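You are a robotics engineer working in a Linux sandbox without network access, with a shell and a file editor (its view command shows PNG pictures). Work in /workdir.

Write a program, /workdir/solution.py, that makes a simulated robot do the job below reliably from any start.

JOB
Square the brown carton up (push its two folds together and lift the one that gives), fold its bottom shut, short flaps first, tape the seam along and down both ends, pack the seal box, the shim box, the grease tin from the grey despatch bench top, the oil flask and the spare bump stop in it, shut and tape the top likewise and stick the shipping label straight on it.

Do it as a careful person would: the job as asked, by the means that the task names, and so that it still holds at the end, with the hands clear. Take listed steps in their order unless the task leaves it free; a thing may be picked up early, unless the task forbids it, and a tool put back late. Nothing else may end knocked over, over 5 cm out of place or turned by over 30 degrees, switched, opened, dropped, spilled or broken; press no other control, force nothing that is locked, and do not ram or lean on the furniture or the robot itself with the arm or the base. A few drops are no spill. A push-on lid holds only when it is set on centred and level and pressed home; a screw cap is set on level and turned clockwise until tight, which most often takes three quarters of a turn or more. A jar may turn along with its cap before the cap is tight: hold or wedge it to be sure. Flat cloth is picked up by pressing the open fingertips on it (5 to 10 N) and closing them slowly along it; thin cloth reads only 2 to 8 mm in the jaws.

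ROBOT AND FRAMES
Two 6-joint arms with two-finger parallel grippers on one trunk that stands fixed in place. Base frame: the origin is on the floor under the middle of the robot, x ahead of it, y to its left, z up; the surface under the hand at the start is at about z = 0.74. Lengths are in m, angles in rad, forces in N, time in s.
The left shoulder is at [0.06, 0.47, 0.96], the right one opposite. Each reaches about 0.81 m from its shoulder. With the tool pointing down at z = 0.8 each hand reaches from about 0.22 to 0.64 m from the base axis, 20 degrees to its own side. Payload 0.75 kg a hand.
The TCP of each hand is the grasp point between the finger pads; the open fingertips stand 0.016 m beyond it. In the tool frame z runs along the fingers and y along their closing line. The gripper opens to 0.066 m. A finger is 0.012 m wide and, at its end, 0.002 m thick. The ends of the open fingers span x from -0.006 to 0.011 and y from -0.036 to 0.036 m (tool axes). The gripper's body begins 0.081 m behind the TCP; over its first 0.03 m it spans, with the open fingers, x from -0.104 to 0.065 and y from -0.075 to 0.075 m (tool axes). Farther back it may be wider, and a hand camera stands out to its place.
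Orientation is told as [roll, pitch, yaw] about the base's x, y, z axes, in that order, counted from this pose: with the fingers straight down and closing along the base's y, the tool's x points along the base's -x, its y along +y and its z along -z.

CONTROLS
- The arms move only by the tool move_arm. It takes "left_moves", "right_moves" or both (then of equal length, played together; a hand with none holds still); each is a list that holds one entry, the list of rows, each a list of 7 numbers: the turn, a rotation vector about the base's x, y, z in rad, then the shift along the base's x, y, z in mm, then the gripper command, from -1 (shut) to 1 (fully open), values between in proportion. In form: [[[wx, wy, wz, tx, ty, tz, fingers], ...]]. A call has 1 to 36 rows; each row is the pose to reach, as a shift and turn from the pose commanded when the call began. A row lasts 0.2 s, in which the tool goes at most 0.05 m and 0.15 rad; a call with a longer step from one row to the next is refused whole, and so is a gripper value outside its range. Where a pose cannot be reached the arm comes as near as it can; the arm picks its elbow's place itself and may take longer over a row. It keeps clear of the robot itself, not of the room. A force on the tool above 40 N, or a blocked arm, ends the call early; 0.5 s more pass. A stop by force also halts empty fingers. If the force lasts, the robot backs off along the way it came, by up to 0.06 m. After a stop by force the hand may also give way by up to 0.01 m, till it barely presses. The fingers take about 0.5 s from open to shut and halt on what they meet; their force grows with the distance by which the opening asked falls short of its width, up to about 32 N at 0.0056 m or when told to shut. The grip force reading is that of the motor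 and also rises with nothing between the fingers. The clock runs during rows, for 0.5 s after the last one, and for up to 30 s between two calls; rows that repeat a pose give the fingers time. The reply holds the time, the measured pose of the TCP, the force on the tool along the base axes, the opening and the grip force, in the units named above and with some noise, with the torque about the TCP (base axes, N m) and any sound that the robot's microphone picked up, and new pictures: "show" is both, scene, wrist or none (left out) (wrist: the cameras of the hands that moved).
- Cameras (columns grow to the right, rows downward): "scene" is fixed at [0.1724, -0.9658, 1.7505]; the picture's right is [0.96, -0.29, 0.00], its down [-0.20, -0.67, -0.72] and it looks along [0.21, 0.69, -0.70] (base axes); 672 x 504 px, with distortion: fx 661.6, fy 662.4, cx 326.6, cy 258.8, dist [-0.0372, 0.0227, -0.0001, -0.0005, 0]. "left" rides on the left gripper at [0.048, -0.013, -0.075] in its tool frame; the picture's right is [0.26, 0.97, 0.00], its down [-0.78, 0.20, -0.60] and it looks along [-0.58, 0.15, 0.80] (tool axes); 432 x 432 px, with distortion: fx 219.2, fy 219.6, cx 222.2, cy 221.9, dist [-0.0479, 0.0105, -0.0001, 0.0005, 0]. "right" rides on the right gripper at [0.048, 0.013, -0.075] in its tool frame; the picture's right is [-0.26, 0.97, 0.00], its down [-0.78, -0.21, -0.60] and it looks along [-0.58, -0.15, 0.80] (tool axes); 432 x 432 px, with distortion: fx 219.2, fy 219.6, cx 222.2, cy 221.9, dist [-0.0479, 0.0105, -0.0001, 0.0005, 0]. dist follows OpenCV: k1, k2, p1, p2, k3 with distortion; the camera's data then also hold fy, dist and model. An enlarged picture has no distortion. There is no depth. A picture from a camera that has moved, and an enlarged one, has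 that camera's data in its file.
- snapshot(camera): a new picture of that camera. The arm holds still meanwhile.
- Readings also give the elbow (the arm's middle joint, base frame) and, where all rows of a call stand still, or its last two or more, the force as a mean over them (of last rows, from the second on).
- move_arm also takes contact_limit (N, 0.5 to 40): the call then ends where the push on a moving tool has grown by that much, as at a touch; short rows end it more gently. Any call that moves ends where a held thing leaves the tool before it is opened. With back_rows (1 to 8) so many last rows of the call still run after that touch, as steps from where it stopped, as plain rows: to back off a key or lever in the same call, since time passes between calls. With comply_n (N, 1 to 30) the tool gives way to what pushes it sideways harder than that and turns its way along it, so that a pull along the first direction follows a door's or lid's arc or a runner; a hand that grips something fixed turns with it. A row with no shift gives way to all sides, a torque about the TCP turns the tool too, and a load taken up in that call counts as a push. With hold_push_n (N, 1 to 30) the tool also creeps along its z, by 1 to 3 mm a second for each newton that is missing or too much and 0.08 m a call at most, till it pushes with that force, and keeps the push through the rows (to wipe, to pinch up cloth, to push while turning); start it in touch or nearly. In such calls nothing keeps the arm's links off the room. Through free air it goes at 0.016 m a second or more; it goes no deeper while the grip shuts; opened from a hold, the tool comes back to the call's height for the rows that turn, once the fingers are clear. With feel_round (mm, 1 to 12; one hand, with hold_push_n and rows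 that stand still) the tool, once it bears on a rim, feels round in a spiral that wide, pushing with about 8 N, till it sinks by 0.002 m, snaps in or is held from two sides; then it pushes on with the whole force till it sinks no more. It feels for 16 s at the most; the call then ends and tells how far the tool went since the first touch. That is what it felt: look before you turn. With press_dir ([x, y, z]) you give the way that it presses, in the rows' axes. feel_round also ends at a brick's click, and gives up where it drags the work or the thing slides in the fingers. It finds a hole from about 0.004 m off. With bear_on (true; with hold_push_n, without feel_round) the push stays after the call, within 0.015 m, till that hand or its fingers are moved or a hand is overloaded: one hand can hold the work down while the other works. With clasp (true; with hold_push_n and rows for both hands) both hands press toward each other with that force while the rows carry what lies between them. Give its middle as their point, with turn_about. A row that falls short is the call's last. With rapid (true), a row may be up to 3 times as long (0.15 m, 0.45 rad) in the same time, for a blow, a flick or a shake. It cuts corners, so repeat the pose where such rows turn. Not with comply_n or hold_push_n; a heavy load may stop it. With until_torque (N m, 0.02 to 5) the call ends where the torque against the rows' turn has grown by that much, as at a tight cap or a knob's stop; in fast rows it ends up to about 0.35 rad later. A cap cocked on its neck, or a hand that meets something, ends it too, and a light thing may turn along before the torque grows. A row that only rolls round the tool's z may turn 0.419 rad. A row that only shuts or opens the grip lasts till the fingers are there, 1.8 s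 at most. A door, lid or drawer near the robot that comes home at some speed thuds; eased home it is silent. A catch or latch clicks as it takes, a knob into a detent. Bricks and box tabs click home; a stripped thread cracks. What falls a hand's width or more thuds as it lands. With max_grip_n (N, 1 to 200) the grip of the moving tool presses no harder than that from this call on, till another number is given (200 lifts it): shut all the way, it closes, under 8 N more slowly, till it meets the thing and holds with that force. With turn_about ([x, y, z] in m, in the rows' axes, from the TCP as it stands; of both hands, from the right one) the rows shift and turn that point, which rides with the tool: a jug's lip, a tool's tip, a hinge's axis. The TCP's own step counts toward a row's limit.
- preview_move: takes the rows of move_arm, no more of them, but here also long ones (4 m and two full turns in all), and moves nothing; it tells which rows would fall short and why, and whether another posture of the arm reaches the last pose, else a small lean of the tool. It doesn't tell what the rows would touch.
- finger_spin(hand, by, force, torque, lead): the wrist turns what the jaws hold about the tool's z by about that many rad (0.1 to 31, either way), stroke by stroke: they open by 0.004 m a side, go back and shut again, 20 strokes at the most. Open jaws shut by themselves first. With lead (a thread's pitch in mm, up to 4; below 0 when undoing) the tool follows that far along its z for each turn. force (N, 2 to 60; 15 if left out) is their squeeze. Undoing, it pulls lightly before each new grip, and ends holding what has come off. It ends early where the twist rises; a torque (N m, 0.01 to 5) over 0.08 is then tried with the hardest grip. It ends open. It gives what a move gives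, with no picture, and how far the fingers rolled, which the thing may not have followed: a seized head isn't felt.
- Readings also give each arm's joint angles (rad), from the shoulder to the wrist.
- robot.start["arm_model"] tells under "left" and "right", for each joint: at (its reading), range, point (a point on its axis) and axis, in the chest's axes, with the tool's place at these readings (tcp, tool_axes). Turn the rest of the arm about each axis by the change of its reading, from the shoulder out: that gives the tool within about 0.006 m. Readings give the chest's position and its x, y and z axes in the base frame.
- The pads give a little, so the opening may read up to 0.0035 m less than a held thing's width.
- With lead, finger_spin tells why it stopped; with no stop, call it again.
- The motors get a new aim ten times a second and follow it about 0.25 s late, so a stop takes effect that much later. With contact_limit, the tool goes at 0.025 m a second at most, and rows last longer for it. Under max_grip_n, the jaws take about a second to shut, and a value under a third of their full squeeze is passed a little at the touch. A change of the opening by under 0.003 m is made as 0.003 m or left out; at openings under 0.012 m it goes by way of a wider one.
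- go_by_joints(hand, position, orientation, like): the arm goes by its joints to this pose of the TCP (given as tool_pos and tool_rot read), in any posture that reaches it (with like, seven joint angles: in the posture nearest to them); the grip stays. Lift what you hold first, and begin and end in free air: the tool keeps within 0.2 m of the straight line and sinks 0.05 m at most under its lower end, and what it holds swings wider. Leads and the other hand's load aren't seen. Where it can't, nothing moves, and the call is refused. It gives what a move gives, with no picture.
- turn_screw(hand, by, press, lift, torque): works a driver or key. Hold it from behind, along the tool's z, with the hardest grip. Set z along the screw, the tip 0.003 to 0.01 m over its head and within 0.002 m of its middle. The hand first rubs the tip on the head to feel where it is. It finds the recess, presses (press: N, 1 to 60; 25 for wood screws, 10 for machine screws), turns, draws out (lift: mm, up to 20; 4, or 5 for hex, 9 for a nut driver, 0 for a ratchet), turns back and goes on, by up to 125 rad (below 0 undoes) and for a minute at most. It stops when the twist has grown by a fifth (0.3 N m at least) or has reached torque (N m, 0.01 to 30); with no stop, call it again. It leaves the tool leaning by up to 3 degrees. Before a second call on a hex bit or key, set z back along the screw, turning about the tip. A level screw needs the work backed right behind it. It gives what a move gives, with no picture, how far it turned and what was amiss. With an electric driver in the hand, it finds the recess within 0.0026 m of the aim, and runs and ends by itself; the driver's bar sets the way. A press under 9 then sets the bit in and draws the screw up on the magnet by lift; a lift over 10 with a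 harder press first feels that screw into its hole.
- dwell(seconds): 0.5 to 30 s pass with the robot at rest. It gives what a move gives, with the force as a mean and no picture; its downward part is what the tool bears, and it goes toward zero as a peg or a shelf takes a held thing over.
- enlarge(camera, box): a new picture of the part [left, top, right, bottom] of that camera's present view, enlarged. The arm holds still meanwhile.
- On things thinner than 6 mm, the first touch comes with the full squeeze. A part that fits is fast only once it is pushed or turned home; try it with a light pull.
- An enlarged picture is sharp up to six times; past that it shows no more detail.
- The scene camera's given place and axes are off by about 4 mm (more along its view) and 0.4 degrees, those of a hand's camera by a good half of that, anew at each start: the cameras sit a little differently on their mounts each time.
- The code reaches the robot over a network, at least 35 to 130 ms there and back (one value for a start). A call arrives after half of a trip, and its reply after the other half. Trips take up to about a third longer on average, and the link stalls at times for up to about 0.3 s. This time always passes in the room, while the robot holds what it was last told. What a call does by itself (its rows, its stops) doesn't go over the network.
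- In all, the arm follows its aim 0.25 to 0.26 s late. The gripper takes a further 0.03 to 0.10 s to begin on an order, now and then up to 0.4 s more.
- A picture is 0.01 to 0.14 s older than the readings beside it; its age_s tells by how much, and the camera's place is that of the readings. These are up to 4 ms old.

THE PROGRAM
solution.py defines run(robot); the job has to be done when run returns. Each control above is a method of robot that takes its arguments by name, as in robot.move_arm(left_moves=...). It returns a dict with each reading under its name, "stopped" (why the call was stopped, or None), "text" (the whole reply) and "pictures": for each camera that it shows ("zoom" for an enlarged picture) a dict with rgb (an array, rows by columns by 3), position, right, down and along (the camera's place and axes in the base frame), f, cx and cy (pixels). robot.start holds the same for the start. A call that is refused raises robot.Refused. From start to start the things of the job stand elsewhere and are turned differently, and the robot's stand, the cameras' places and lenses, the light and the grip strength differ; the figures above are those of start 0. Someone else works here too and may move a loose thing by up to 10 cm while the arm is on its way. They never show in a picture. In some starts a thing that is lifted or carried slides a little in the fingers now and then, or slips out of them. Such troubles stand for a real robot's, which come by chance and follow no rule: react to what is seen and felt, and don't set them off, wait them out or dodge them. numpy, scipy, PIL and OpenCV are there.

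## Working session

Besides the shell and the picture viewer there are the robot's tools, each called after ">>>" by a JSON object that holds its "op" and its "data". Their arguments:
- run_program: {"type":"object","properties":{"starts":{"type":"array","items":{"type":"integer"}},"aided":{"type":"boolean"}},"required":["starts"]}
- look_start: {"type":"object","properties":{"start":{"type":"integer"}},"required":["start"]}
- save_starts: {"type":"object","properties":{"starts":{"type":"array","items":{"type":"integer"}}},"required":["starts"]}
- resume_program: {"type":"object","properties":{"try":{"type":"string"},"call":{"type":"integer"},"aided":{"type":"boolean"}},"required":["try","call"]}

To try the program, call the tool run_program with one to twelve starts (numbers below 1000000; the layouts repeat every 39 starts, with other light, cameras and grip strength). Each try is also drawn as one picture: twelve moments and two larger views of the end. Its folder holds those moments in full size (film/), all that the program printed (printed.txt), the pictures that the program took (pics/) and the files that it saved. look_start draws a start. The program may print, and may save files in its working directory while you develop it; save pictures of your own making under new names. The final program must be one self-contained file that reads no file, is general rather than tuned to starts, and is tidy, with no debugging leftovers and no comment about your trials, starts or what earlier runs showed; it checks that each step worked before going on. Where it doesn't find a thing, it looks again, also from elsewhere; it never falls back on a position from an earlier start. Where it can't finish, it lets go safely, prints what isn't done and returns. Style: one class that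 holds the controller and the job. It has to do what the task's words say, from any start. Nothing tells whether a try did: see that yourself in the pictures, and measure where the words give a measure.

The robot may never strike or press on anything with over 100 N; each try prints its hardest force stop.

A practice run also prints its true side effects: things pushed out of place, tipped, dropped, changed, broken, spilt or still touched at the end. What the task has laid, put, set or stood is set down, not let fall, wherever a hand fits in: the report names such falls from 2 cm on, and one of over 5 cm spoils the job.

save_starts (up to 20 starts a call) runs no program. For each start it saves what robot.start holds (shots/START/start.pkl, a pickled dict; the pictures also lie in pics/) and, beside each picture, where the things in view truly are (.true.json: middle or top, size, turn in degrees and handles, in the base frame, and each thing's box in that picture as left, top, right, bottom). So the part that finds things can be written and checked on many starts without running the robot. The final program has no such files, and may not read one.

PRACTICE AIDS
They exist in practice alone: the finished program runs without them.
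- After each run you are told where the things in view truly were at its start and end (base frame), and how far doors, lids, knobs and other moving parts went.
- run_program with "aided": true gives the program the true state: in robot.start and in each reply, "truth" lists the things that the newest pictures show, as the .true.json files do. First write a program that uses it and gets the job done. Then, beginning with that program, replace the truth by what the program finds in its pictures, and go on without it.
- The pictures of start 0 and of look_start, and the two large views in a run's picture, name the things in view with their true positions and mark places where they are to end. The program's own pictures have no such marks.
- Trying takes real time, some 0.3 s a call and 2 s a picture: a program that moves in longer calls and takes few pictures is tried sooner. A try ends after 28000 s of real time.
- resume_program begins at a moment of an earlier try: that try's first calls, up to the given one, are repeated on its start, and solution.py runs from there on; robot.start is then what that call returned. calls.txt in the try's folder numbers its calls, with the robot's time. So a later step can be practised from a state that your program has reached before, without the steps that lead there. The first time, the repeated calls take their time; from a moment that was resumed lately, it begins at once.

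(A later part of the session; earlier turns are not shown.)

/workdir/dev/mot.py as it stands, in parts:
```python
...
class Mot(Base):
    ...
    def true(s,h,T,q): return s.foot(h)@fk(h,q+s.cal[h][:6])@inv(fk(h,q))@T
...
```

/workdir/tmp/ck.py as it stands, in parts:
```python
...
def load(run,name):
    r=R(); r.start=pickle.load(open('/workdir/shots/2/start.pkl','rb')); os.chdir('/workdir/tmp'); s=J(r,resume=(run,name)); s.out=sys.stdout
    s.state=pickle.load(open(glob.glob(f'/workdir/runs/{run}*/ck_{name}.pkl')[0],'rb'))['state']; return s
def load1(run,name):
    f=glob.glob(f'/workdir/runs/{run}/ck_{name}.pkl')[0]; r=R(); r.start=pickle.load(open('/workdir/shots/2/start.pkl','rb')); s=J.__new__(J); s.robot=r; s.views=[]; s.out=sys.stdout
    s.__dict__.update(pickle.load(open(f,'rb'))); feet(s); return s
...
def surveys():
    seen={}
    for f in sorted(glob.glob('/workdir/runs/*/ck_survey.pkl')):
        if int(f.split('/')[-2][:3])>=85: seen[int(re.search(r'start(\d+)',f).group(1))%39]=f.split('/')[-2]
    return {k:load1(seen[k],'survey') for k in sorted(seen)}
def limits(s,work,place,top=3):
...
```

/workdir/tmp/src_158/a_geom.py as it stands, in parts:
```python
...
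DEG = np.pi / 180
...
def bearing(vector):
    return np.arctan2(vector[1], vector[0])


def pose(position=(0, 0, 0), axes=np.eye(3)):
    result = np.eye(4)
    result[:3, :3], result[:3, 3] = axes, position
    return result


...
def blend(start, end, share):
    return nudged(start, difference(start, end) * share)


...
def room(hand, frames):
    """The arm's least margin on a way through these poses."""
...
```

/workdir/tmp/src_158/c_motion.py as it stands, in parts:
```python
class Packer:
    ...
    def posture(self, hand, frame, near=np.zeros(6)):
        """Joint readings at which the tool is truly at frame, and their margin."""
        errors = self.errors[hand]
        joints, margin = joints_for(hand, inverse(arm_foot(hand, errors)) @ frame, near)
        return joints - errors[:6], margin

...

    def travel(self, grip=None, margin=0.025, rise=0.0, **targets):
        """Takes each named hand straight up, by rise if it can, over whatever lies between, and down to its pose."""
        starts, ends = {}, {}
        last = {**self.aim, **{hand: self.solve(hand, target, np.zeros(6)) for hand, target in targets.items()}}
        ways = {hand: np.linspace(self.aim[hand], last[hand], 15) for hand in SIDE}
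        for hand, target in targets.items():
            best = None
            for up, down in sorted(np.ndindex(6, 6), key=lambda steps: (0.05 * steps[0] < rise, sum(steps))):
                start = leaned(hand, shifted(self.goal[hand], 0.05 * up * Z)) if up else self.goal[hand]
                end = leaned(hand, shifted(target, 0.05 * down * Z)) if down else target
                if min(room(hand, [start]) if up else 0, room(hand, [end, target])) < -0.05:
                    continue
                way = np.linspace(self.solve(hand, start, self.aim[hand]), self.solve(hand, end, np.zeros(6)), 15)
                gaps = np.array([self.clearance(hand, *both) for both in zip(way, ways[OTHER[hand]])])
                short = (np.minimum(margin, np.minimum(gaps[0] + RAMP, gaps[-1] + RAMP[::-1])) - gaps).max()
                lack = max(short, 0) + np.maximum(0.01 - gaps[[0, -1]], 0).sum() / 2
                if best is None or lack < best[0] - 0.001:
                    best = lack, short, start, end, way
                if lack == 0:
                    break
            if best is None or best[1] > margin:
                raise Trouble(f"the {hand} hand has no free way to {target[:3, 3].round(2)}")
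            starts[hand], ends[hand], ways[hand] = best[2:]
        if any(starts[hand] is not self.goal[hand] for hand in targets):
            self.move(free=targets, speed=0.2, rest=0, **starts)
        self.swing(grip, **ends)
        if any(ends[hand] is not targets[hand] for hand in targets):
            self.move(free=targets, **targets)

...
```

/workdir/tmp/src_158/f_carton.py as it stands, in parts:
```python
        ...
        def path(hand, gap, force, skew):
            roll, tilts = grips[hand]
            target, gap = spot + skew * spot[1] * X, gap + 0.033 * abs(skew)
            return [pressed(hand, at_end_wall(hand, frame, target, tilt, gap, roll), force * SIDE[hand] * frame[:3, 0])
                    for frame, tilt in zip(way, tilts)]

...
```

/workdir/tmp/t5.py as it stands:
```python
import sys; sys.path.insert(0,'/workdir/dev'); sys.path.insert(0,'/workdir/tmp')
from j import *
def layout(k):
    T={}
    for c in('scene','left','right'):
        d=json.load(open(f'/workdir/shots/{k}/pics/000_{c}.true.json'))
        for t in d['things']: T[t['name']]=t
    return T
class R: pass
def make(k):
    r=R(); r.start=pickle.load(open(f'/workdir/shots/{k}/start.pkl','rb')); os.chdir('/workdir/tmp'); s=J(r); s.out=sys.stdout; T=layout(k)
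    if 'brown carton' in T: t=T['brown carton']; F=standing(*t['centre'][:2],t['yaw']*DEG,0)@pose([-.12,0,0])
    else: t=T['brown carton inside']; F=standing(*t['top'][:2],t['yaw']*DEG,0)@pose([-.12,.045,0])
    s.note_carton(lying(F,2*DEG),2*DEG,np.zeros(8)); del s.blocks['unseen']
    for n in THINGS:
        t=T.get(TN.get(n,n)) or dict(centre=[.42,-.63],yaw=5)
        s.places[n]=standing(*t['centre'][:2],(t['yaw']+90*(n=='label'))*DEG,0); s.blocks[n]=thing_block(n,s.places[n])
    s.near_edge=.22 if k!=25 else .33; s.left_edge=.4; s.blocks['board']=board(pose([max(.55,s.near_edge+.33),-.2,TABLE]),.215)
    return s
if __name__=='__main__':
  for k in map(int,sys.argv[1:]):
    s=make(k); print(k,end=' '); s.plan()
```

```bash
cd /workdir && cat src/d_look.py; ls shots | head -100; ls tmp/*.py
```

```text
    # ------------------------------------------------------------ looking

    def picture(self, camera, box=None):
        """A view through a camera, with the parts that the arms hide marked as not known."""
        if camera in SIDE:
            self.call("dwell", seconds=0.5)
        if box is None:
            reply = self.call("snapshot", camera=camera)
        else:
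            reply = self.call("enlarge", camera=camera, box=[int(edge) for edge in box])
        picture = next(iter(reply["pictures"].values()))
        lens, rgb = straighten(picture)
        view = dict(lens=lens, camera=camera, mount=camera_pose(picture))
        if camera in SIDE:
            view.update(joints=self.joints(camera), mount=inverse(self.reading(camera)) @ view["mount"])
        eye, hidden = self.eye(view), np.zeros(rgb.shape[:2], np.uint8)
        grey = bench_colour(view, eye, rgb)
        self.grey[camera] = self.grey[camera] if grey is None else grey
        view.update(colour_maps(rgb, self.grey[camera]))
        for hand in SIDE:
            if hand == camera:
                for side in (-1, 1):
                    finger = (FINGER_HULL + self.opening(hand) / 2 * Y) * [1, side, 1]
                    fill_hull(hidden, project(view, inverse(self.tool(hand)) @ eye, finger))
                continue
            for middle, radius in zip(*arm_balls(hand, self.joints(hand), self.opening(hand))):
                depth = (middle - eye[:3, 3]) @ eye[:3, 2]
                if depth > 0.02:
                    size = (radius + 0.015) / depth * view["lens"][0, 0]
                    pixel = np.clip(project(view, eye, middle), -9000, 9000).astype(int)
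                    cv2.circle(hidden, pixel.tolist(), int(size), 1, -1)
        hidden &= (view["value"] < 0.7) & (view["tape"] < 0.5)
        view["known"] = 1 - cv2.dilate(hidden, np.ones((5, 5))).astype(np.float32)
        return view

    def eye(self, view, errors=None):
        """Where the view's camera truly was."""
        camera = view["camera"]
        errors = (errors or self.errors)[camera]
        mount = nudged(view["mount"], errors[12:])
        return true_pose(camera, errors, view["joints"]) @ mount if camera in SIDE else mount

    def above(self, views, names, height, low, high, step):
        return from_above(views, [self.eye(view) for view in views], names, height, low, high, step)

    def facing(self, hand, place, target, roll=0.0):
        """Tool pose with the hand's camera at place, seeing target where the fingers leave its picture free."""
        mount = self.mount[hand]
        sight = axes(mount[:3, :3] @ [0, -0.4, 1], X)
        home = unit((shoulder(hand) - place) * [1, 1, 0])
        turn = axes(np.asarray(target) - place, rot(Z * roll) @ home - 0.3 * Z) @ sight.T
        return pose(place - turn @ mount[:3, 3], turn)

    def viewpoints(self, hand, target, places, rolls=(0, 0.6, -0.6, 1.2, -1.2), other=None):
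        """Those poses for a look at target from these places that the arm can take in free air."""
        other = self.aim[OTHER[hand]] if other is None else joints_for(OTHER[hand], other)[0]
        for place in places:
            for roll in rolls:
                frame = self.facing(hand, np.array(place, float), target, roll)
                joints, margin = joints_for(hand, frame)
                if margin > 0.12 and self.clearance(hand, joints, other) > 0.035:
                    yield frame

    def look(self, hand, target, places):
        """A view of target from the first of these places that the hand can get to, as a list."""
        for frame in self.viewpoints(hand, target, places):
            self.travel(grip={hand: 1}, **{hand: frame})
            return [self.picture(hand)]
        return []

    def withdraw(self, *hands):
        """Takes hands up and to their own sides."""
        self.travel(**{hand: pose([0.26, 0.36 * SIDE[hand] - 0.12, 1.06], TOOL_DOWN) for hand in hands})

    def overview(self):
        """Views that together show the whole bench."""
        views = []
        for hand, targets in (("right", [(0.42, -0.6), (0.48, -0.22)]),
                              ("left", [(0.36, -0.04), (0.55, 0.2), (0.32, 0.28)])):
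            for x, y in targets:
                places = [(x - back, y + SIDE[hand] * 0.04, z) for back in (0.06, 0.1, 0.15) for z in (1.14, 1.2)]
                views += self.look(hand, [x, y, TABLE], places)
            self.withdraw(hand)
        return views + [self.picture("scene")]

    def views_of(self, target, hands, turn=0.0):
        """Views of target by those of these hands that are empty, each from its own side, and by the scene camera."""
        frames = {}
        for hand in [hand for hand in hands if hand not in self.held]:
            way = bearing(shoulder(hand) - target) + SIDE[hand] * turn
            places = [target + out * heading(way + aside) + up * Z
                      for out, up in ((0.25, 0.29), (0.29, 0.26), (0.19, 0.35)) for aside in (0, 0.4, -0.4)]
            for frame in islice(self.viewpoints(hand, target, places, other=frames.get(OTHER[hand])), 1):
                frames[hand] = frame
        if frames:
            self.travel(grip=dict.fromkeys(frames, 1), **frames)
        return [self.picture(camera) for camera in [*frames, "scene"]]

    def calibrate(self, views):
        """Finds the flat carton and, from views of it in many postures, how the arms and cameras truly stand."""
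        views = list(views)
        maps, grid = self.above(views, ["card"], TABLE + 0.007, (0.05, -0.75), (0.8, 0.25), 0.005)
        score, fold = match(maps, grid, BLANK, np.arange(-170, -9, 4) * DEG)
        if score < 0.4:
            raise Trouble("the flat carton was not found")
        middle, fold = fold[:3, 3], fold @ pose([-(LENGTH + WIDTH) / 2, 0, -0.007])
        chance = np.random.default_rng(0)
        for hand in ("right", "left"):
            places = middle + chance.uniform([-0.28, -0.3, 0.22], [0.06, 0.36, 0.42], (150, 3))
            frames = list(self.viewpoints(hand, middle, places, (-1.3, -0.6, 0, 0.6, 1.3)))
            postures = np.array([joints_for(hand, frame)[0] for frame in frames]) * [2, 2, 2, 1, 1, 0.7]
            nearest, chosen = np.linalg.norm(postures - postures.mean(axis=0), axis=1), []
            for _ in range(7):
                chosen.append(nearest.argmax())
                nearest = np.minimum(nearest, np.linalg.norm(postures - postures[chosen[-1]], axis=1))
            for k in sorted(chosen, key=lambda k: postures[k, 5]):
                self.travel(**{hand: frames[k]})
                views.append(self.picture(hand))
            self.withdraw(hand)

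        seen = {hand: np.zeros(18) for hand in SIDE}
        for hand in SIDE:
            seen[hand][12:15] = camera_shift([view for view in views if view["camera"] == hand])

        def errors(x):
            return dict(left=seen["left"] + x[4:22], right=seen["right"] + x[22:40], scene=np.r_[np.zeros(12), x[40:]])

        def scene(x):
            corner = 2 * DEG + x[3]
            return carton_panels(lying(slid(fold, x), corner), corner), [self.eye(view, errors(x)) for view in views]

        arm = [0.012] * 3 + [0.05] * 3 + [0.007] * 3 + [0.01] * 3 + [0.0005] * 3 + [0.005] * 3
        spread = [0.05, 0.05, 0.2, 0.004] + arm + arm + [0.005] * 3 + [0.007] * 3
        x, share = fit_outline(views, scene, spread, (0.06, 0.04, 0.02, 0.01, 0.005, 0.003, 0.002))
        if share < 0.5:
            raise Trouble("the cameras' views of the flat carton do not agree")
        self.errors = errors(x)
        self.goal = {hand: self.tool(hand) for hand in SIDE}
        self.note_carton(lying(slid(fold, x), 2 * DEG), 2 * DEG, np.zeros(8))

    def note_carton(self, frame, corner, flaps):
        self.carton, self.corner, self.flaps = grounded(frame, corner, flaps), corner, np.array(flaps)
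        self.blocks["carton"], self.postures = carton_block(self.carton, corner, flaps), [self.carton]

    def locate(self, hands=SIDE, corner=0.1, flaps=0.05):
        """Looks where the carton is and how it is folded. Corner and flaps tell how unsure these angles are.

        If it is not as expected, it is looked at from other sides, and other places and ways of being folded are tried.
        """

        def fit(frame, upper, spread):
            def state(x):
                angles = self.corner + x[3], np.r_[np.minimum(upper + x[4:], 92 * DEG), self.flaps[4:]]
                return grounded(slid(frame, x), *angles), *angles

            spread = np.r_[spread[:4], spread[4:] if frame[2, 2] > 0.5 else [0.01] * 4]
            eyes = [self.eye(view) for view in views]
            x, score = fit_shape(views, eyes, lambda x: carton_panels(*state(x)), ("card", "tape"), spread)
            return score, state(x)

        narrow = np.r_[0.03, 0.03, 0.15, corner, np.broadcast_to(flaps, 4)]
        guesses = [(frame, self.flaps[:4], narrow) for frame in self.postures]
        for turn, least in ((0, 0.8), (0.6, 0.77), (-0.5, 0.72)):
            views = self.views_of(self.carton[:3, 3], hands, turn)
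            score, found = max((fit(*guess) for guess in guesses), key=lambda result: result[0])
            if score > least:
                self.note_carton(*found)
                return
            wide = np.r_[0.05, 0.05, 0.3, 0.05 + corner, [0.2, 0.1] * 2]
            guesses = guesses[:len(self.postures)] + [(found[0], found[2][:4], wide)]
            guesses += [(slid(frame, [0, 0, angle]), self.flaps[:4], wide)
                        for frame in self.postures for angle in (-0.7, 0, 0.7)]
            if found[0][2, 2] > 0.5:
                guesses += [(found[0], SHUT * shut, wide) for shut in ([0, 0, 0, 0], [0, 1, 0, 1], [1, 1, 1, 1])]
        raise Trouble("the carton was not found in a shape that it can have")

    def fit_pattern(self, name, shape, views, place, within, degrees):
        """Fits the pattern of a thing's shape near a place and heading, first roughly and then closely.

        The plain sides of an item that has fallen over are only sought where nothing else is.
        """
        length, width, height, pattern = shape
        rough, fine = (within, 0.003, np.arange(-degrees, degrees + 1, 10)), (0, 0.0012, np.arange(-10, 11))
        for extra, step, turns in (rough, fine):
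            low, high = place[:2, 3] - (length + 0.02 + extra), place[:2, 3] + (length + 0.02 + extra)
            maps, grid = self.above(views, {part[0] for part in pattern}, TABLE + height, low, high, step)
            if shape != THINGS[name]:
                gaps = np.min([block_gap(block, grid + (0.005 - height) * Z) for block in self.around(name)], axis=0)
                maps = {colour: values * (gaps > 0) for colour, values in maps.items()}
            angles = [0] if length == width else bearing(place[:, 0]) + turns * DEG
            score, place = match(maps, grid, pattern, angles, length + 0.005)
        return score, shifted(place, -height * Z), shape

    def find_near(self, name, views, place, within=0.13, degrees=180, least=0.52, fallen=False):
        """Finds a thing near a place and heading, and notes where it is. If it has fallen, it may lie any way."""
        degrees = min(degrees, 60) if name == "label" else degrees
        shapes = [THINGS[name], *FALLEN[name]] if fallen else [self.shapes[name]]
        fits = [self.fit_pattern(name, shape, views, place, within, degrees) for shape in shapes]
        score, place, shape = max(fits, key=lambda fit: fit[0])
        if score < least + 0.18 * (shape != shapes[0]):
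            return None
        self.places[name], self.shapes[name], self.blocks[name] = place, shape, thing_block(name, place, shape)
        return place

    def spot(self, name, views=None, fallen=False):
        """Looks for a thing where it was last, from above and from aside, else all over the bench."""
        find = partial(self.find_near, name, fallen=fallen)
        for again in (False, True):
            if again or name not in self.places:
                views = self.overview() if again or not views else views
                if find(views, pose([0.45, -0.55 if name == "tape gun" else 0.05, TABLE]), 0.45, least=0.25) is None:
                    continue
            target = apply(self.places[name], THINGS[name][2] * Z)
            hand = min(SIDE, key=lambda hand: np.linalg.norm(target - shoulder(hand)) - 0.03 * SIDE[hand])
            way = bearing(shoulder(hand) - target)
            for aside, nearest, height in ((0, 0.04, 0.25), (1.2, 0.13, 0.3), (-1.2, 0.13, 0.3)):
                places = [target + (nearest + out) * heading(way + aside) + height * Z
                          for out in (0, 0.04, 0.08, 0.13, 0.18, -0.09)]
                if find(self.look(hand, target, places), self.places[name]) is not None:
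                    return self.places[name]
        raise Missing(f"the {name} was not found")
0
1
10
103
107
11
115
12
13
14
15
16
17
18
19
2
20
21
22
23
24
25
26
27
28
29
3
30
31
32
33
34
35
36
37
38
39
4
43
44
46
49
5
52
56
57
6
64
68
7
76
8
82
83
85
88
9
91
95
96
tmp/_cls.py
tmp/b_old.py
tmp/cal1.py
tmp/cal2.py
tmp/cal3.py
tmp/camerr.py
tmp/ck.py
tmp/col.py
tmp/e.py
tmp/e1.py
tmp/e2.py
tmp/e200.py
tmp/e201.py
tmp/e202.py
tmp/e3.py
tmp/e4.py
tmp/ed1.py
tmp/ed2.py
tmp/ed3.py
tmp/ed4.py
tmp/ed5.py
tmp/final_158.py
tmp/ft.py
tmp/ft2.py
tmp/ft3.py
tmp/ft4.py
tmp/fv.py
tmp/g1.py
tmp/g2.py
tmp/gp.py
tmp/gp2.py
tmp/l5.py
tmp/lag.py
tmp/lay.py
tmp/lay2.py
tmp/lay3.py
tmp/lf.py
tmp/pm.py
tmp/sag.py
tmp/sag2.py
tmp/stiff.py
tmp/stiff2.py
tmp/sub.py
tmp/t1.py
tmp/t10.py
tmp/t11.py
tmp/t12.py
tmp/t13.py
tmp/t2.py
tmp/t20.py
tmp/t21.py
tmp/t22.py
tmp/t23.py
tmp/t24.py
tmp/t25.py
tmp/t26.py
tmp/t27.py
tmp/t28.py
tmp/t29.py
tmp/t3.py
tmp/t30.py
tmp/t31.py
tmp/t32.py
tmp/t33.py
tmp/t34.py
tmp/t35.py
tmp/t36.py
tmp/t37.py
tmp/t38.py
tmp/t39.py
tmp/t4.py
tmp/t40.py
tmp/t41.py
tmp/t42.py
tmp/t43.py
tmp/t44.py
tmp/t45.py
tmp/t46.py
tmp/t47.py
tmp/t5.py
tmp/t6.py
tmp/t60.py
tmp/t61.py
tmp/t62.py
tmp/t63.py
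tmp/t64.py
tmp/t65.py
tmp/t7.py
tmp/t70.py
tmp/t71.py
tmp/t72.py
tmp/t73.py
tmp/t74.py
tmp/t75.py
tmp/t76.py
tmp/t77.py
tmp/t78.py
tmp/t79.py
tmp/t8.py
tmp/t80.py
tmp/t81.py
tmp/t82.py
tmp/t83.py
tmp/t84.py
tmp/t85.py
tmp/t86.py
tmp/t9.py
tmp/t90.py
tmp/t91.py
tmp/t92.py
tmp/t93.py
tmp/t94.py
tmp/vf.py
tmp/wrap.py
```

```bash
cd /workdir && ls -t tmp/*.py | head -12; grep -l "\.plan()" tmp/*.py dev/*.py; cat dev/lab.py | head -70; cat cfg.sh mk.sh build.sh; ls runs | grep -E "start(31|70|109)$"
```

```text
tmp/final_158.py
tmp/_cls.py
tmp/t93.py
tmp/t94.py
tmp/t92.py
tmp/t91.py
tmp/t72.py
tmp/t90.py
tmp/t86.py
tmp/t85.py
tmp/t84.py
tmp/t83.py
tmp/_cls.py
tmp/final_158.py
tmp/t31.py
tmp/t42.py
tmp/t5.py
tmp/t6.py
tmp/t63.py
tmp/t70.py
tmp/t71.py
tmp/t72.py
dev/j.py
dev/k4.py
dev/k5.py
dev/k6.py
"""dev wrapper round src/*: logging, truth, checkpoints"""
from scipy.optimize import least_squares
import glob,pickle,os,sys,json,time
for _f in sorted(glob.glob('/workdir/src/*.py')):
    if os.path.basename(_f)[0] in 'ab': exec(compile(open(_f).read(),_f,'exec'))
_fs=[f for f in sorted(glob.glob('/workdir/src/*.py')) if os.path.basename(f)[0] not in 'abz']
_t=''.join(open(f).read() for f in _fs); open('/workdir/tmp/_cls.py','w').write(_t); exec(compile(_t,'/workdir/tmp/_cls.py','exec'))
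_fit=fit_shape; LAST=[0]
def fit_shape(*a):
    r=_fit(*a); LAST[0]=r[1]; return r
np.set_printoptions(precision=3,suppress=True,linewidth=200)
WALLS=('front','right','back','left')
NOSAVE=('fold_pushes','robot','out','views','raw')
def feet(s):
    for hand in SIDE: s.blocks[hand + " foot"] = pose(shoulder(hand) - 0.13 * Z), [0.104, 0.062, 0.055]
class Lab(Packer):
    shapes=dict(THINGS); handled=None
    def __init__(s,robot,resume=None):
        s.robot=robot; s.out=open('log.txt','w'); s.views=[]
        if resume:
            s.__dict__.update(pickle.load(open(glob.glob(f'/workdir/runs/{resume[0]}/ck_{resume[1]}.pkl')[0],'rb'))); s.state.update(robot.start); s.postures=[getattr(s,"carton",None)]; feet(s); return
        super().__init__(robot); s.n=0; s.truth={}; s.true_flaps=np.zeros(8); s.take(robot.start)
    def dry(s): return 'Fake' in str(s.robot)
    def p(s,*a): print(f'[{s.n} {s.state.get("time_s"):.0f}]',*a,file=s.out,flush=True)
    def take(s,r):
        s.fresh={t['name'].replace('brown carton ','').replace('brown ',''):t for t in r.get('truth',[]) or []}; s.truth.update(s.fresh)
    def call(s,name,**k):
        r=super().call(name,**k); s.n+=1; s.take(r); s.raw=r
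        ex=[l[:160] for l in r['text'].split('\n') if not l.startswith(('time_s','left_','right_','chest','left joints','right joints','taken','stops so')) and name!='enlarge']
        if ex: s.p('text',ex)
        return r
    def picture(s,camera,box=None):
        v=super().picture(camera,box); v['n']=s.n
        s.views.append(dict(n=s.n,camera=camera,box=box,picture=next(iter(s.raw['pictures'].values())),state={k:a for k,a in s.state.items() if k not in('pictures','text','truth')},truth=s.fresh,tag=getattr(s,'tag',''))); return v
    def st(s,*a,hands=SIDE):
        s.p(*a,*[f"{h[0].upper()} {s.tool(h)[:3,3]} e{((s.tool(h)-s.goal[h])[:3,3]*1e3).round(0)} F{np.round(s.state[h+'_force']).astype(int)} o{s.state[h+'_opening']:.4f}" for h in hands])
    def true_carton(s):
        """frame with z to the bottom flaps, corner angle, flaps (bottom, top)"""
        T=s.truth; th=[T[w]['now'] if w!='back wall' else 180-T[w]['now'] for w in('left wall','right wall','back wall') if w in T]; th=np.mean(th)*DEG if th else np.pi/2
        names=['carton','right wall','back wall','left wall']+[f'{w} {e} flap' for e in('bottom','top') for w in WALLS]
        for k,n in enumerate(names[4:]):
            if n in T: s.true_flaps[k]=T[n]['now']*DEG
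        M=carton_panels(np.eye(4),th,s.true_flaps)[0]; K=[k for k,n in enumerate(names) if n in T]
        if len(K)<3: return None,th,s.true_flaps
        A=M[K]; B=np.array([T[names[k]]['centre'] for k in K]); R=Rotation.align_vectors(B-B.mean(0),A-A.mean(0))[0].as_matrix()
        return pose(B.mean(0)-R@A.mean(0),R),th,s.true_flaps.copy()
    def tell(s,tag='',cams=('scene',)):
        if cams: s.truth={}
        for c in cams: s.picture(c)
        C,th,f=s.true_carton(); T=s.truth; fl=' '.join(e[0]+'['+' '.join(f"{T[f'{w} {e} flap']['now']:.0f}" if f'{w} {e} flap' in T else '?' for w in WALLS)+']' for e in('bottom','top'))
        s.p(tag,*(() if C is None else ('TRUE',C[:3,3],f'{bearing(C[:3,0])/DEG:.1f}','z',C[:3,2].round(2))),f'th{th/DEG:.0f}',fl); return C,th,f
    def ck(s,name,*a):
        s.call('dwell',seconds=0.5); d={k:v for k,v in s.__dict__.items() if k not in NOSAVE}; d['state']={k:v for k,v in s.state.items() if k!='pictures'}
        pickle.dump(d,open(f'ck_{name}.pkl','wb')); s.p('CK',name,s.n,*a)
    def save(s): pickle.dump(dict(views=s.views,**{k:v for k,v in s.__dict__.items() if k in('errors','grey','mount','fold','carton','blocks','places')}),open('views.pkl','wb'))
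class Replay(Lab):
    """offline access to the pictures of a run"""
    def __init__(s,run):
        s.dir=glob.glob(f'/workdir/runs/{run}')[0]; d=pickle.load(open(s.dir+'/views.pkl','rb')); s.saved=d.pop('views'); s.__dict__.update(d); s.n=0; s.out=sys.stdout; s.truth={}; s.true_flaps=np.zeros(8)
        for v in s.saved: s.truth.update(v['truth'])
    def call(s,name,**k): return dict(pictures={'x':s.cur['picture']})
    def get(s,v):
        s.cur=v; s.state=v['state']; w=Packer.picture(s,v['camera']); w.update(n=v['n'],raw=v,tag=v['tag'],level=s.grey[v['camera']]); return w
def rgb_of(view):
    p=view['raw']['picture']; L=view['lens']
    return cv2.undistort(p['rgb'],L+np.diag([0,p['fy']-p['f'],0]),np.array(p['dist'],float),None,L) if 'dist' in p else p['rgb'].copy()
def sheet(ims,cols,path='/workdir/tmp/m1.png',scale=1.):
    ims=[cv2.resize(i,None,fx=scale,fy=scale,interpolation=cv2.INTER_AREA) for i in ims]
    h=max(i.shape[0] for i in ims); w=max(i.shape[1] for i in ims); M=np.zeros((h*-(-len(ims)//cols),w*cols,3),np.uint8)
    for k,i in enumerate(ims): M[k//cols*h:k//cols*h+i.shape[0],k%cols*w:k%cols*w+i.shape[1]]=i if i.ndim==3 else i[...,None]
#!/bin/bash
echo "$1" > /workdir/dev/cfg.json; /workdir/mk.sh j
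#!/bin/bash
printf "import sys\nsys.dont_write_bytecode=True\nsys.path.insert(0,'/workdir/dev')\nfrom $1 import run\n" > /workdir/solution.py
#!/bin/bash
cd /workdir
{ cat <<'H'
"""Squares up a flat carton, tapes its bottom, packs five things in it, tapes its top and labels it."""

H
cat src/a_geom.py src/a_poses.py src/b_vision.py src/c_motion.py src/d_look.py src/e_bench.py src/f_carton.py src/g_tape.py src/h_job.py src/z_run.py; } > final.py
python3 -m py_compile final.py && wc -l final.py
124_start31
160_start70
```

```bash
cd /workdir && cat tmp/t72.py; cat tmp/t70.py | head -40; cat runs/124_start31/log.txt | head -40
```

```text
from ck import *
S=surveys()
class Off(J):
    def call(s,name,**k): return dict(stopped=None,text='')
    def rest_free(s,h): pass
    def play(s,rows,grip,**o):
        s.log.append(rows.get('right',[]))
        for h in rows: s.aim[h]=rows[h][-1]
    def pick(s,name,hand,choose,force):
        g=choose(s.places[name]); s.goal[hand]=s.places[name]@g; s.aim[hand]=s.solve(hand,s.goal[hand],np.zeros(6)); del s.blocks[name]; s.g=g; return g
    def holds(s,h): return True
    def spot(s,n): return s.places[n]
def lever(s,q):
    T=forward('right',q); G=T@s.held['right'][1]; r=apply(G,[.02,0,.029])-T[:3,3]; return np.cross(r,-Z)@T[:3,1], -G[2,0]
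def show(s,tag):
    Q=np.concatenate([np.array(r) for r in s.log if len(r)]); L=np.array([lever(s,q) for q in Q]); z=[forward('right',q)[2,3] for q in Q]
    print(f'  {tag} rows',[len(r) for r in s.log],f'J4 {Q[0,3]:.1f}>{Q[-1,3]:.1f} J6 {Q[0,5]:.1f}>{Q[-1,5]:.1f} lever {L[:,0].min()*1e3:.0f}..{L[:,0].max()*1e3:.0f} end {L[-1,0]*1e3:.0f} mindip {np.degrees(np.arcsin(L[:,1].min())):.0f} zmax {max(z):.2f}',end=''); s.log=[]
def prep(k):
    s=S[k]; s.p=lambda *a:0; s.plan(); s.__class__=Off; s.log=[]
    for n in SLOTS: s.blocks.pop(n)
    return s
if __name__=='__main__':
  for k in (list(map(int,sys.argv[1:])) or S):
    s=prep(k); print(k,end=' ')
    s.note_carton(s.work_place,np.pi/2,np.r_[SHUT,OPEN]); s.aim['left']=s.solve('left',on_long_flap('left',s.carton,90),np.zeros(6))
    s.take_gun(); s.log=[]; print(f'lean {np.degrees(np.arcsin(s.g[0,2])):.0f}',end='')
    s.travel(right=leaned("right", gun_frame(s.carton,.16,.105, 90) @ inverse(s.held['right'][1]))); show(s,'out')
    s.goal['right']=gun_frame(s.carton,-.07,.125,66)@inverse(s.held['right'][1]); s.aim['right']=s.solve('right',s.goal['right'],s.aim['right'])
    s.aim['left']=s.solve('left',pose([.26,.24,1.06],TOOL_DOWN),np.zeros(6))
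    s.travel(right=leaned("right", shifted(s.gun_way[-1], 0.03 * Z))); show(s,'back'); print()
from ck import *
S=surveys(); s=S[21]; s.p=lambda *a:0; s.plan()
name='shim box'; place=s.places[name]; print(place[:3,3], bearing(place[:,0])/DEG)
for k,b in s.blocks.items(): print(k, b[0][:3,3].round(3), np.round(b[1],3), round(bearing(b[0][:,0])/DEG))
bl={o:b for o,b in zip([o for o in s.blocks if o!=name], s.around(name))}
length,width,height,_=THINGS[name]; depth=.003; middle=np.array([0,0,height/2+depth/3])
for hand in SIDE:
  for lean,tilt,turn in product((-20,0,10,25,36,40,50),(0,12,-12,24,-24),(0,np.pi)):
    grasp = pose(middle, rot(Z * turn) @ hand_axes(lean, tilt)) @ pose(depth * Z - FINGERTIP); f=place@grasp
    j,m=s.posture(hand,f)
    if m<0.0: continue
    way=[f@pose(-b*Z) for b in (0,.02,.04,.065)]+[hovering(hand,f)]
    g=[min((s.gap(hand,[w],[b]),o) for o,b in bl.items()) for w in way]
    if g[0][0]>-0.012: print(hand,lean,tilt,round(turn,1),f'{m:.2f}',' '.join(f'{v*1e3:.0f}{o[:5]}' for v,o in g), f'{s.merit(hand,f,list(bl.values()))*1e3:.0f}')cat: runs/124_start31/log.txt: No such file or directory
```

```bash
cd /workdir && cat tmp/ck.py; cat runs/124_start31/printed.txt; python3 - <<'E'
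import sys; sys.path.insert(0,'tmp')
from ck import *
S=surveys(); print(sorted(S))
E
```

```text
from t5 import *
def load(run,name):
    r=R(); r.start=pickle.load(open('/workdir/shots/2/start.pkl','rb')); os.chdir('/workdir/tmp'); s=J(r,resume=(run,name)); s.out=sys.stdout
    s.state=pickle.load(open(glob.glob(f'/workdir/runs/{run}*/ck_{name}.pkl')[0],'rb'))['state']; return s
def load1(run,name):
    f=glob.glob(f'/workdir/runs/{run}/ck_{name}.pkl')[0]; r=R(); r.start=pickle.load(open('/workdir/shots/2/start.pkl','rb')); s=J.__new__(J); s.robot=r; s.views=[]; s.out=sys.stdout
    s.__dict__.update(pickle.load(open(f,'rb'))); feet(s); return s
import re
def surveys():
    seen={}
    for f in sorted(glob.glob('/workdir/runs/*/ck_survey.pkl')):
        if int(f.split('/')[-2][:3])>=85: seen[int(re.search(r'start(\d+)',f).group(1))%39]=f.split('/')[-2]
    return {k:load1(seen[k],'survey') for k in sorted(seen)}
def limits(s,work,place,top=3):
    got=[]; 
    g=sweep.__globals__; old=g['sweep']
    def sw(poses,points):
        for i,(h,f) in enumerate(poses):
            q,m=joints_for(h,f); mid,r=arm_balls(h,q); got.append((m/7,f'{i}{h[0]}:joint{np.argmin(np.r_[q-JOINT_LOW,JOINT_HIGH-q])%6+1}'))
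            for n in ("label","tape gun","board","stand"): got.append(((block_gap(s.blocks[n],mid)-r).min(),f'{i}{h[0]}:{n}'))
        pts=np.reshape(points,(-1,3))
        for n in ("label","tape gun","board","stand"): got.append((block_gap(s.blocks[n],pts).min(),f'carton:{n}'))
        return old(poses,points)
    g['sweep']=sw; work(place); g['sweep']=old
    return ' '.join(f'{n} {v*1e3:.0f}' for v,n in sorted(got)[:top] if v<.02)
The carton is packed, taped and labelled.
[0, 1, 2, 3, 4, 5, 6, 7, 8, 9, 10, 11, 12, 13, 14, 15, 16, 17, 18, 19, 20, 21, 22, 23, 25, 27, 28, 29, 30, 37]
```

```bash
cd /workdir && python3 - <<'E'
import sys; sys.path.insert(0,'tmp'); from sub import *
sub('src/c_motion.py','''    def travel(self, grip=None''','''    def follows(self, hand, frame):
        """Whether a hand can go in a straight line from its goal to this pose."""
        joints = self.aim[hand]
        for share in np.linspace(0.125, 1, 8):
            joints, margin = self.posture(hand, blend(self.goal[hand], frame, share), joints)
            if margin < -0.08:
                return False
        return room(hand, [frame]) >= -0.05

    def travel(self, grip=None''')
sub('src/c_motion.py','''                if min(room(hand, [start]) if up else 0, room(hand, [end, target])) < -0.05:''','''                if (up and not self.follows(hand, start)) or room(hand, [end, target]) < -0.05:''')
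E
./cfg.sh '{"stop":"shim","fatal":3}'
```

```text
(no output)
```

>>> {"op": "run_program", "data": {"starts": [70,66], "aided": true}}

```text
start 70: the program ran to its end; ended at 258 s after 143 calls; force stops 3, the hardest at 63 N; side effects: w gun is still touched; picture: runs/161_start70/film.png
truly, at the start (base frame, m): seal box middle [0.333, 0.176, 0.756], turned 134.0 degrees; brown carton inside top [0.295, -0.056, 0.828], turned -69.0 degrees; shim box middle [0.325, 0.276, 0.751], turned 116.0 degrees; grease tin middle [0.429, 0.297, 0.753], turned 110.0 degrees; oil flask middle [0.394, 0.41, 0.755], turned 146.0 degrees; spare bump stop middle [0.428, 0.221, 0.76], turned 98.0 degrees; shipping label middle [0.586, 0.221, 0.815], turned -87.0 degrees; brown carton left wall middle [0.325, -0.007, 0.749], turned to 2.0 degrees (shut 90.0, open 0.0); brown carton left top flap middle [0.409, 0.024, 0.749], turned to 0.0 degrees (shut 90.0, open 0.0); brown carton left bottom flap middle [0.24, -0.039, 0.749], turned to 0.0 degrees (shut 90.0, open 0.0); brown carton front top flap middle [0.425, -0.007, 0.742], turned to 0.0 degrees (shut 90.0, open 0.0); brown carton front bottom flap middle [0.249, -0.073, 0.742], turned to 0.0 degrees (shut 90.0, open 0.0); label feeder middle [0.612, 0.222, 0.777], turned -87.0 degrees; brown carton back wall middle [0.397, -0.199, 0.752], turned to 178.0 degrees (shut 90.0, open 0.0); brown carton back top flap middle [0.484, -0.166, 0.752], turned to 0.0 degrees (shut 90.0, open 0.0); brown carton back bottom flap middle [0.309, -0.232, 0.752], turned to 0.0 degrees (shut 90.0, open 0.0)
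truly, at the end (base frame, m): brown carton middle [0.339, -0.164, 0.746], turned -90.0 degrees; seal box middle [0.247, 0.17, 0.756], turned -151.0 degrees; brown carton inside top [0.294, -0.166, 0.833], turned -90.0 degrees; shim box middle [0.501, 0.445, 0.751], turned 130.0 degrees; grease tin middle [0.429, 0.297, 0.753], turned 110.0 degrees; oil flask middle [0.394, 0.41, 0.755], turned 146.0 degrees; spare bump stop middle [0.428, 0.221, 0.76], turned 98.0 degrees; shipping label middle [0.586, 0.221, 0.815], turned -87.0 degrees; red tape gun middle [0.417, -0.494, 0.77], turned -27.0 degrees; brown carton left wall middle [0.339, -0.129, 0.754], turned to 2.0 degrees (shut 90.0, open 0.0); brown carton left bottom flap middle [0.249, -0.128, 0.754], turned to -0.1 degrees (shut 90.0, open 0.0); brown carton back wall middle [0.338, -0.334, 0.75], turned to 178.0 degrees (shut 90.0, open 0.0); brown carton left top flap middle [0.429, -0.13, 0.754], turned to 0.0 degrees (shut 90.0, open 0.0); brown carton right top flap middle [0.427, -0.369, 0.742], turned to -0.0 degrees (shut 90.0, open 0.0); brown carton right bottom flap middle [0.248, -0.368, 0.742], turned to 0.2 degrees (shut 90.0, open 0.0); brown carton back top flap middle [0.432, -0.335, 0.75], turned to 0.4 degrees (shut 90.0, open 0.0)
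truly, parts that move: brown carton left wall turns from 90 (shut) to 0 (open) degrees: 2 at the start, 2 to 2 on the way, 2 at the end; brown carton left top flap turns from 90 (shut) to 0 (open) degrees: 0 at the start, 0 to 0 on the way, 0 at the end; brown carton left bottom flap turns from 90 (shut) to 0 (open) degrees: 0 at the start, -0.1 to 0 on the way, -0.1 at the end; brown carton front top flap turns from 90 (shut) to 0 (open) degrees: 0 at the start, 0 to 0 on the way, -0 at the end; brown carton front bottom flap turns from 90 (shut) to 0 (open) degrees: 0 at the start, 0 to 0.4 on the way, 0.4 at the end; brown carton back wall turns from 90 (shut) to 0 (open) degrees: 178 at the start, 178 to 178 on the way, 178 at the end; brown carton back top flap turns from 90 (shut) to 0 (open) degrees: 0 at the start, 0 to 0.4 on the way, 0.4 at the end; brown carton back bottom flap turns from 90 (shut) to 0 (open) degrees: 0 at the start, 0 to 0.3 on the way, 0.2 at the end

start 66: the program ran to its end; ended at 738 s after 403 calls; force stops 0; side effects: none; picture: runs/161_start66/film.png
truly, at the start (base frame, m): brown carton middle [0.347, -0.138, 0.742], turned -96.0 degrees; seal box middle [0.46, 0.24, 0.756], turned -163.0 degrees; brown carton inside top [0.302, -0.134, 0.828], turned -96.0 degrees; shim box middle [0.268, 0.326, 0.751], turned -53.0 degrees; grease tin middle [0.313, 0.068, 0.753], turned 41.0 degrees; oil flask middle [0.41, 0.162, 0.755], turned 176.0 degrees; spare bump stop middle [0.415, 0.078, 0.76], turned 105.0 degrees; shipping label middle [0.568, 0.152, 0.815], turned -73.0 degrees; brown carton left wall middle [0.35, -0.103, 0.749], turned to 2.0 degrees (shut 90.0, open 0.0); brown carton left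 bottom flap middle [0.261, -0.094, 0.749], turned to 0.0 degrees (shut 90.0, open 0.0); brown carton front bottom flap middle [0.253, -0.129, 0.742], turned to 0.0 degrees (shut 90.0, open 0.0); brown carton left top flap middle [0.44, -0.112, 0.749], turned to 0.0 degrees (shut 90.0, open 0.0); brown carton front top flap middle [0.44, -0.147, 0.742], turned to 0.0 degrees (shut 90.0, open 0.0); brown carton back wall middle [0.33, -0.307, 0.752], turned to 178.0 degrees (shut 90.0, open 0.0); brown carton back bottom flap middle [0.237, -0.298, 0.752], turned to 0.0 degrees (shut 90.0, open 0.0); brown carton back top flap middle [0.424, -0.316, 0.752], turned to 0.0 degrees (shut 90.0, open 0.0)
truly, at the end (base frame, m): brown carton middle [0.431, -0.036, 0.792], turned -87.0 degrees; seal box middle [0.299, -0.042, 0.762], turned 92.0 degrees; shim box middle [0.311, -0.126, 0.758], turned -83.0 degrees; grease tin middle [0.537, 0.366, 0.753], turned 66.0 degrees; oil flask middle [0.419, 0.343, 0.755], turned 159.0 degrees; spare bump stop middle [0.232, 0.181, 0.76], turned 27.0 degrees; shipping label middle [0.568, 0.152, 0.815], turned -73.0 degrees; brown carton left top flap middle [0.337, 0.077, 0.882], turned to 0.0 degrees (shut 90.0, open 0.0); brown carton left wall middle [0.337, 0.077, 0.792], turned to 87.9 degrees (shut 90.0, open 0.0); brown carton back top flap middle [0.26, -0.052, 0.886], turned to 2.4 degrees (shut 90.0, open 0.0); red tape gun middle [0.406, -0.587, 0.769], turned 1.0 degrees; brown carton right top flap middle [0.351, -0.166, 0.882], turned to -0.0 degrees (shut 90.0, open 0.0); brown carton front top flap middle [0.431, -0.036, 0.886], turned to -0.8 degrees (shut 90.0, open 0.0); brown carton left bottom flap middle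 [0.341, 0.034, 0.746], turned to 90.0 degrees (shut 90.0, open 0.0); brown carton back wall middle [0.258, -0.052, 0.792], turned to 92.1 degrees (shut 90.0, open 0.0); brown carton right wall middle [0.351, -0.166, 0.792], turned to 87.9 degrees (shut 90.0, open 0.0)
truly, parts that move: brown carton left wall turns from 90 (shut) to 0 (open) degrees: 2 at the start, 2 to 135 on the way, 87.9 at the end; brown carton left bottom flap turns from 90 (shut) to 0 (open) degrees: 0 at the start, 0 to 146.6 on the way, 90 at the end; brown carton front bottom flap turns from 90 (shut) to 0 (open) degrees: 0 at the start, 0 to 90.3 on the way, 90.3 at the end; brown carton left top flap turns from 90 (shut) to 0 (open) degrees: 0 at the start, 0 to 0 on the way, 0 at the end; brown carton front top flap turns from 90 (shut) to 0 (open) degrees: 0 at the start, -2 to 1.2 on the way, -0.8 at the end; brown carton back wall turns from 90 (shut) to 0 (open) degrees: 178 at the start, 45 to 178 on the way, 92.1 at the end; brown carton back bottom flap turns from 90 (shut) to 0 (open) degrees: 0 at the start, 0 to 90.4 on the way, 90.3 at the end; brown carton back top flap turns from 90 (shut) to 0 (open) degrees: 0 at the start, 0 to 2.4 on the way, 2.4 at the end
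```

```bash
cd /workdir; cut -c1-220 runs/161_start70/log.txt; grep -c . runs/161_start66/log.txt; grep -E "RECOVER|CK|DROP|END" runs/161_start66/log.txt | cut -c1-200; python3 - <<'E'
import sys; sys.path.insert(0,'tmp')
from ck import *
s=load1('161_start70','survey')
for k,b in s.blocks.items(): print(k,b[0][:3,3].round(3),np.round(b[1],3),round(bearing(b[0][:,0])/DEG))
print(s.fold_place[:3,3],bearing(s.fold_place[:,0])/DEG,s.slide)
print(limits(s,partial(squaring,slide=s.slide),s.fold_place,8))
E
```

```text
[62 110] find seal box [0.334 0.186] 135 err [ 1. 10.] 1 
[62 110] find shim box [0.326 0.286] 116 err [ 1. 10.] -0 
[62 110] find grease tin [0.43  0.308] 0 err [ 1. 11.]  
[62 110] find oil flask [0.391 0.42 ] 150 err [-3. 10.] 4 
[62 110] find spare bump stop [0.43  0.233] 0 err [ 2. 12.]  
[62 110] find label [0.587 0.233] 3 err [ 1. 12.] 0 
[62 110] find tape gun [ 0.434 -0.372] -26 err [ 6. 21.] -13 
[62 110] plan (0.34,-0.04,-90) (0.37,-0.10,-38) (0.39,-0.01,-75) slide 0.08 t7 edges 0.20 0.51 fit [49, 0, 0]
[63 125] CK survey 63 real 122
[66 128] find shim box [0.325 0.287] 116 err [-0. 11.] -0 
[70 134] find shim box [0.326 0.288] 116 err [ 1. 12.] -0 
[73 137] find shim box [0.325 0.288] 116 err [-0. 12.] -0 
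[77 143] find shim box [0.325 0.289] 116 err [-1. 13.] -0 
[78 145] set_down left shim box [0.497 0.46 ]
[86 158] find seal box [0.334 0.186] 134 err [ 1. 10.] 0 
[90 162] find seal box [0.335 0.187] 135 err [ 2. 11.] 1 
[93 165] find seal box [0.335 0.186] 134 err [ 2. 10.] 0 
[97 171] find seal box [0.334 0.187] 134 err [ 1. 11.] 0 
[98 173] set_down left seal box [0.248 0.18 ]
[104 185] CK clear 104 real 73
[110 201] RECOVER row 4 (right hand): the force on the tool passed its limit at 44 N  ['square', 'drag', 'press_along', 'move', 'play']
[110 201] L [ 0.342 -0.087  0.776] e[0. 0. 0.] F[ 2 -4  0] o0.0659 R [ 0.342 -0.376  0.765] e[0. 0. 0.] F[2 1 2] o0.0659
[118 210] locate [ 0.341 -0.208] -84 err [ 4. 12. -1.  0.] moved [-29. -99. -15.] th 1/2 [0 0 0 0] [0 0 0 0 0 0 0 0]
[118 210]   share 0.90
[131 231] locate [ 0.342 -0.237] -90 err [ 4. 12. -1.  0.] moved [ 2.  8. -0.] th 1/2 [-1  0  0  0] [0 0 0 0 0 0 0 0]
[131 231]   share 0.93
[133 238] RECOVER row 3 (right hand): the force on the tool passed its limit at 48 N  ['attempt', 'square', 'open_blank', 'move', 'play']
[133 238] L [ 0.342 -0.007  0.783] e[0. 0. 0.] F[ 4 -6 -5] o0.0659 R [ 0.344 -0.458  0.797] e[0. 0. 0.] F[-1  0  5] o0.0659
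[141 250] locate [ 0.343 -0.237] -90 err [ 4. 12. -0.  0.] moved [ 0. -0. -0.] th -2/2 [-1 -1  0  0] [0 0 0 0 0 0 0 0]
[141 250]   share 0.94
[143 258] RECOVER row 3 (right hand): the force on the tool passed its limit at 63 N  ['attempt', 'square', 'open_blank', 'move', 'play']
[143 258] L [ 0.342 -0.007  0.779] e[0. 0. 0.] F[ 4 -6 -6] o0.0659 R [ 0.344 -0.459  0.797] e[0. 0. 0.] F[-2  1  6] o0.0659
86
[64 116] CK survey 64 real 113
[126 206] CK clear 126 real 106
[186 324] CK square 186 real 131
[203 360] CK stand 203 real 50
[218 397] CK short1 218 real 43
[303 570] CK bottom 303 real 262
[304 570] CK gun1 304 real 0
[335 635] CK turn 335 real 88
[357 667] DROP seal 9 t23 e-2
[364 677] CK seal 364 real 55
[395 724] DROP shim 8 t15 e-1
[402 735] CK shim 402 real 68
[403 738] END
bench [0.7  0.   0.37] [0.48 2.   0.37] 0
stand [-0.2    0.     0.415] [0.383 0.61  0.415] 0
board [ 0.87  -0.079  0.785] [0.15  0.215 0.165] -3
left shoulder [0.06 0.47 0.92] [0.055 0.055 0.09 ] 0
left foot [0.06 0.47 0.83] [0.104 0.062 0.055] 0
right shoulder [ 0.06 -0.47  0.92] [0.055 0.055 0.09 ] 0
right foot [ 0.06 -0.47  0.83] [0.104 0.062 0.055] 0
carton [ 0.37  -0.108  0.746] [0.205 0.006 0.136] -69
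seal box [0.334 0.186 0.74 ] [0.038 0.025 0.032] 135
shim box [0.326 0.286 0.74 ] [0.028 0.02  0.022] 116
grease tin [0.43  0.308 0.74 ] [0.026 0.026 0.026] 0
oil flask [0.391 0.42  0.74 ] [0.047 0.022 0.03 ] 150
spare bump stop [0.43  0.233 0.74 ] [0.022 0.022 0.04 ] 0
label [0.6   0.233 0.74 ] [0.072 0.062 0.075] 3
tape gun [ 0.434 -0.372  0.74 ] [0.154 0.062 0.05 ] -26
[ 0.34 -0.04  0.74] -90.0 0.08
carton:tape gun -48 carton:tape gun -46 3r:tape gun 15 3r:tape gun 18
```

```bash
cd /workdir && cp final.py solution.py && python3 - <<'E'
import json,glob
for k in sorted(map(int,[d.split('/')[-1] for d in glob.glob('shots/*')])):
    T={}
    for f in glob.glob(f'shots/{k}/**/*.true.json',recursive=True):
        d=json.load(open(f))
        for t in (d if isinstance(d,list) else d.get('things',[])): T[t['name']]=t
    g=T.get('red tape gun'); print(k,k%39,g and (g['centre'][:2],g['yaw']),end=' | ')
E
python3 - <<'E'
import sys; sys.path.insert(0,'/workdir/tmp')
from ck import *
print()
for k,s in surveys().items(): print(k,s.places['tape gun'][:2,3].round(2),round(bearing(s.places['tape gun'][:,0])/DEG),end=' | ')
E
```

```text
0 0 None | 1 1 None | 2 2 None | 3 3 None | 4 4 None | 5 5 None | 6 6 None | 7 7 None | 8 8 None | 9 9 None | 10 10 None | 11 11 None | 12 12 None | 13 13 None | 14 14 None | 15 15 None | 16 16 ([0.422, -0.688], 23.0) | 17 17 None | 18 18 None | 19 19 None | 20 20 None | 21 21 None | 22 22 None | 23 23 None | 24 24 None | 25 25 None | 26 26 None | 27 27 None | 28 28 None | 29 29 None | 30 30 None | 31 31 None | 32 32 None | 33 33 None | 34 34 None | 35 35 None | 36 36 None | 37 37 None | 38 38 None | 39 0 None | 43 4 None | 44 5 None | 46 7 None | 49 10 None | 52 13 None | 56 17 None | 57 18 None | 64 25 None | 68 29 None | 76 37 None | 82 4 None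 | 83 5 None | 85 7 None | 88 10 None | 91 13 None | 95 17 None | 96 18 None | 103 25 None | 107 29 None | 115 37 None | 
0 [ 0.55 -0.54] 10 | 1 [ 0.5  -0.55] 6 | 2 [ 0.49 -0.64] 14 | 3 [ 0.52 -0.58] -6 | 4 [ 0.4 -0.7] 4 | 5 [ 0.5  -0.63] -4 | 6 [ 0.43 -0.63] 1 | 7 [ 0.41 -0.63] -3 | 8 [ 0.4 -0.6] 10 | 9 [ 0.38 -0.63] 0 | 10 [ 0.37 -0.6 ] 22 | 11 [ 0.42 -0.45] 6 | 12 [ 0.46 -0.49] 4 | 13 [ 0.37 -0.56] 22 | 14 [ 0.48 -0.57] 2 | 15 [ 0.5  -0.45] 2 | 16 [ 0.43 -0.68] 22 | 17 [ 0.42 -0.58] -14 | 18 [ 0.4 -0.6] 6 | 19 [ 0.45 -0.52] 14 | 20 [ 0.53 -0.67] 9 | 21 [ 0.4 -0.5] 11 | 22 [ 0.37 -0.58] 0 | 23 [ 0.46 -0.54] -3 | 25 [ 0.56 -0.62] 27 | 27 [ 0.4  -0.59] 0 | 28 [ 0.45 -0.55] 6 | 29 [ 0.4 -0.6] 5 | 30 [ 0.45 -0.55] 6 | 31 [ 0.43 -0.37] -26 | 37 [ 0.5  -0.59] 6 | 
```

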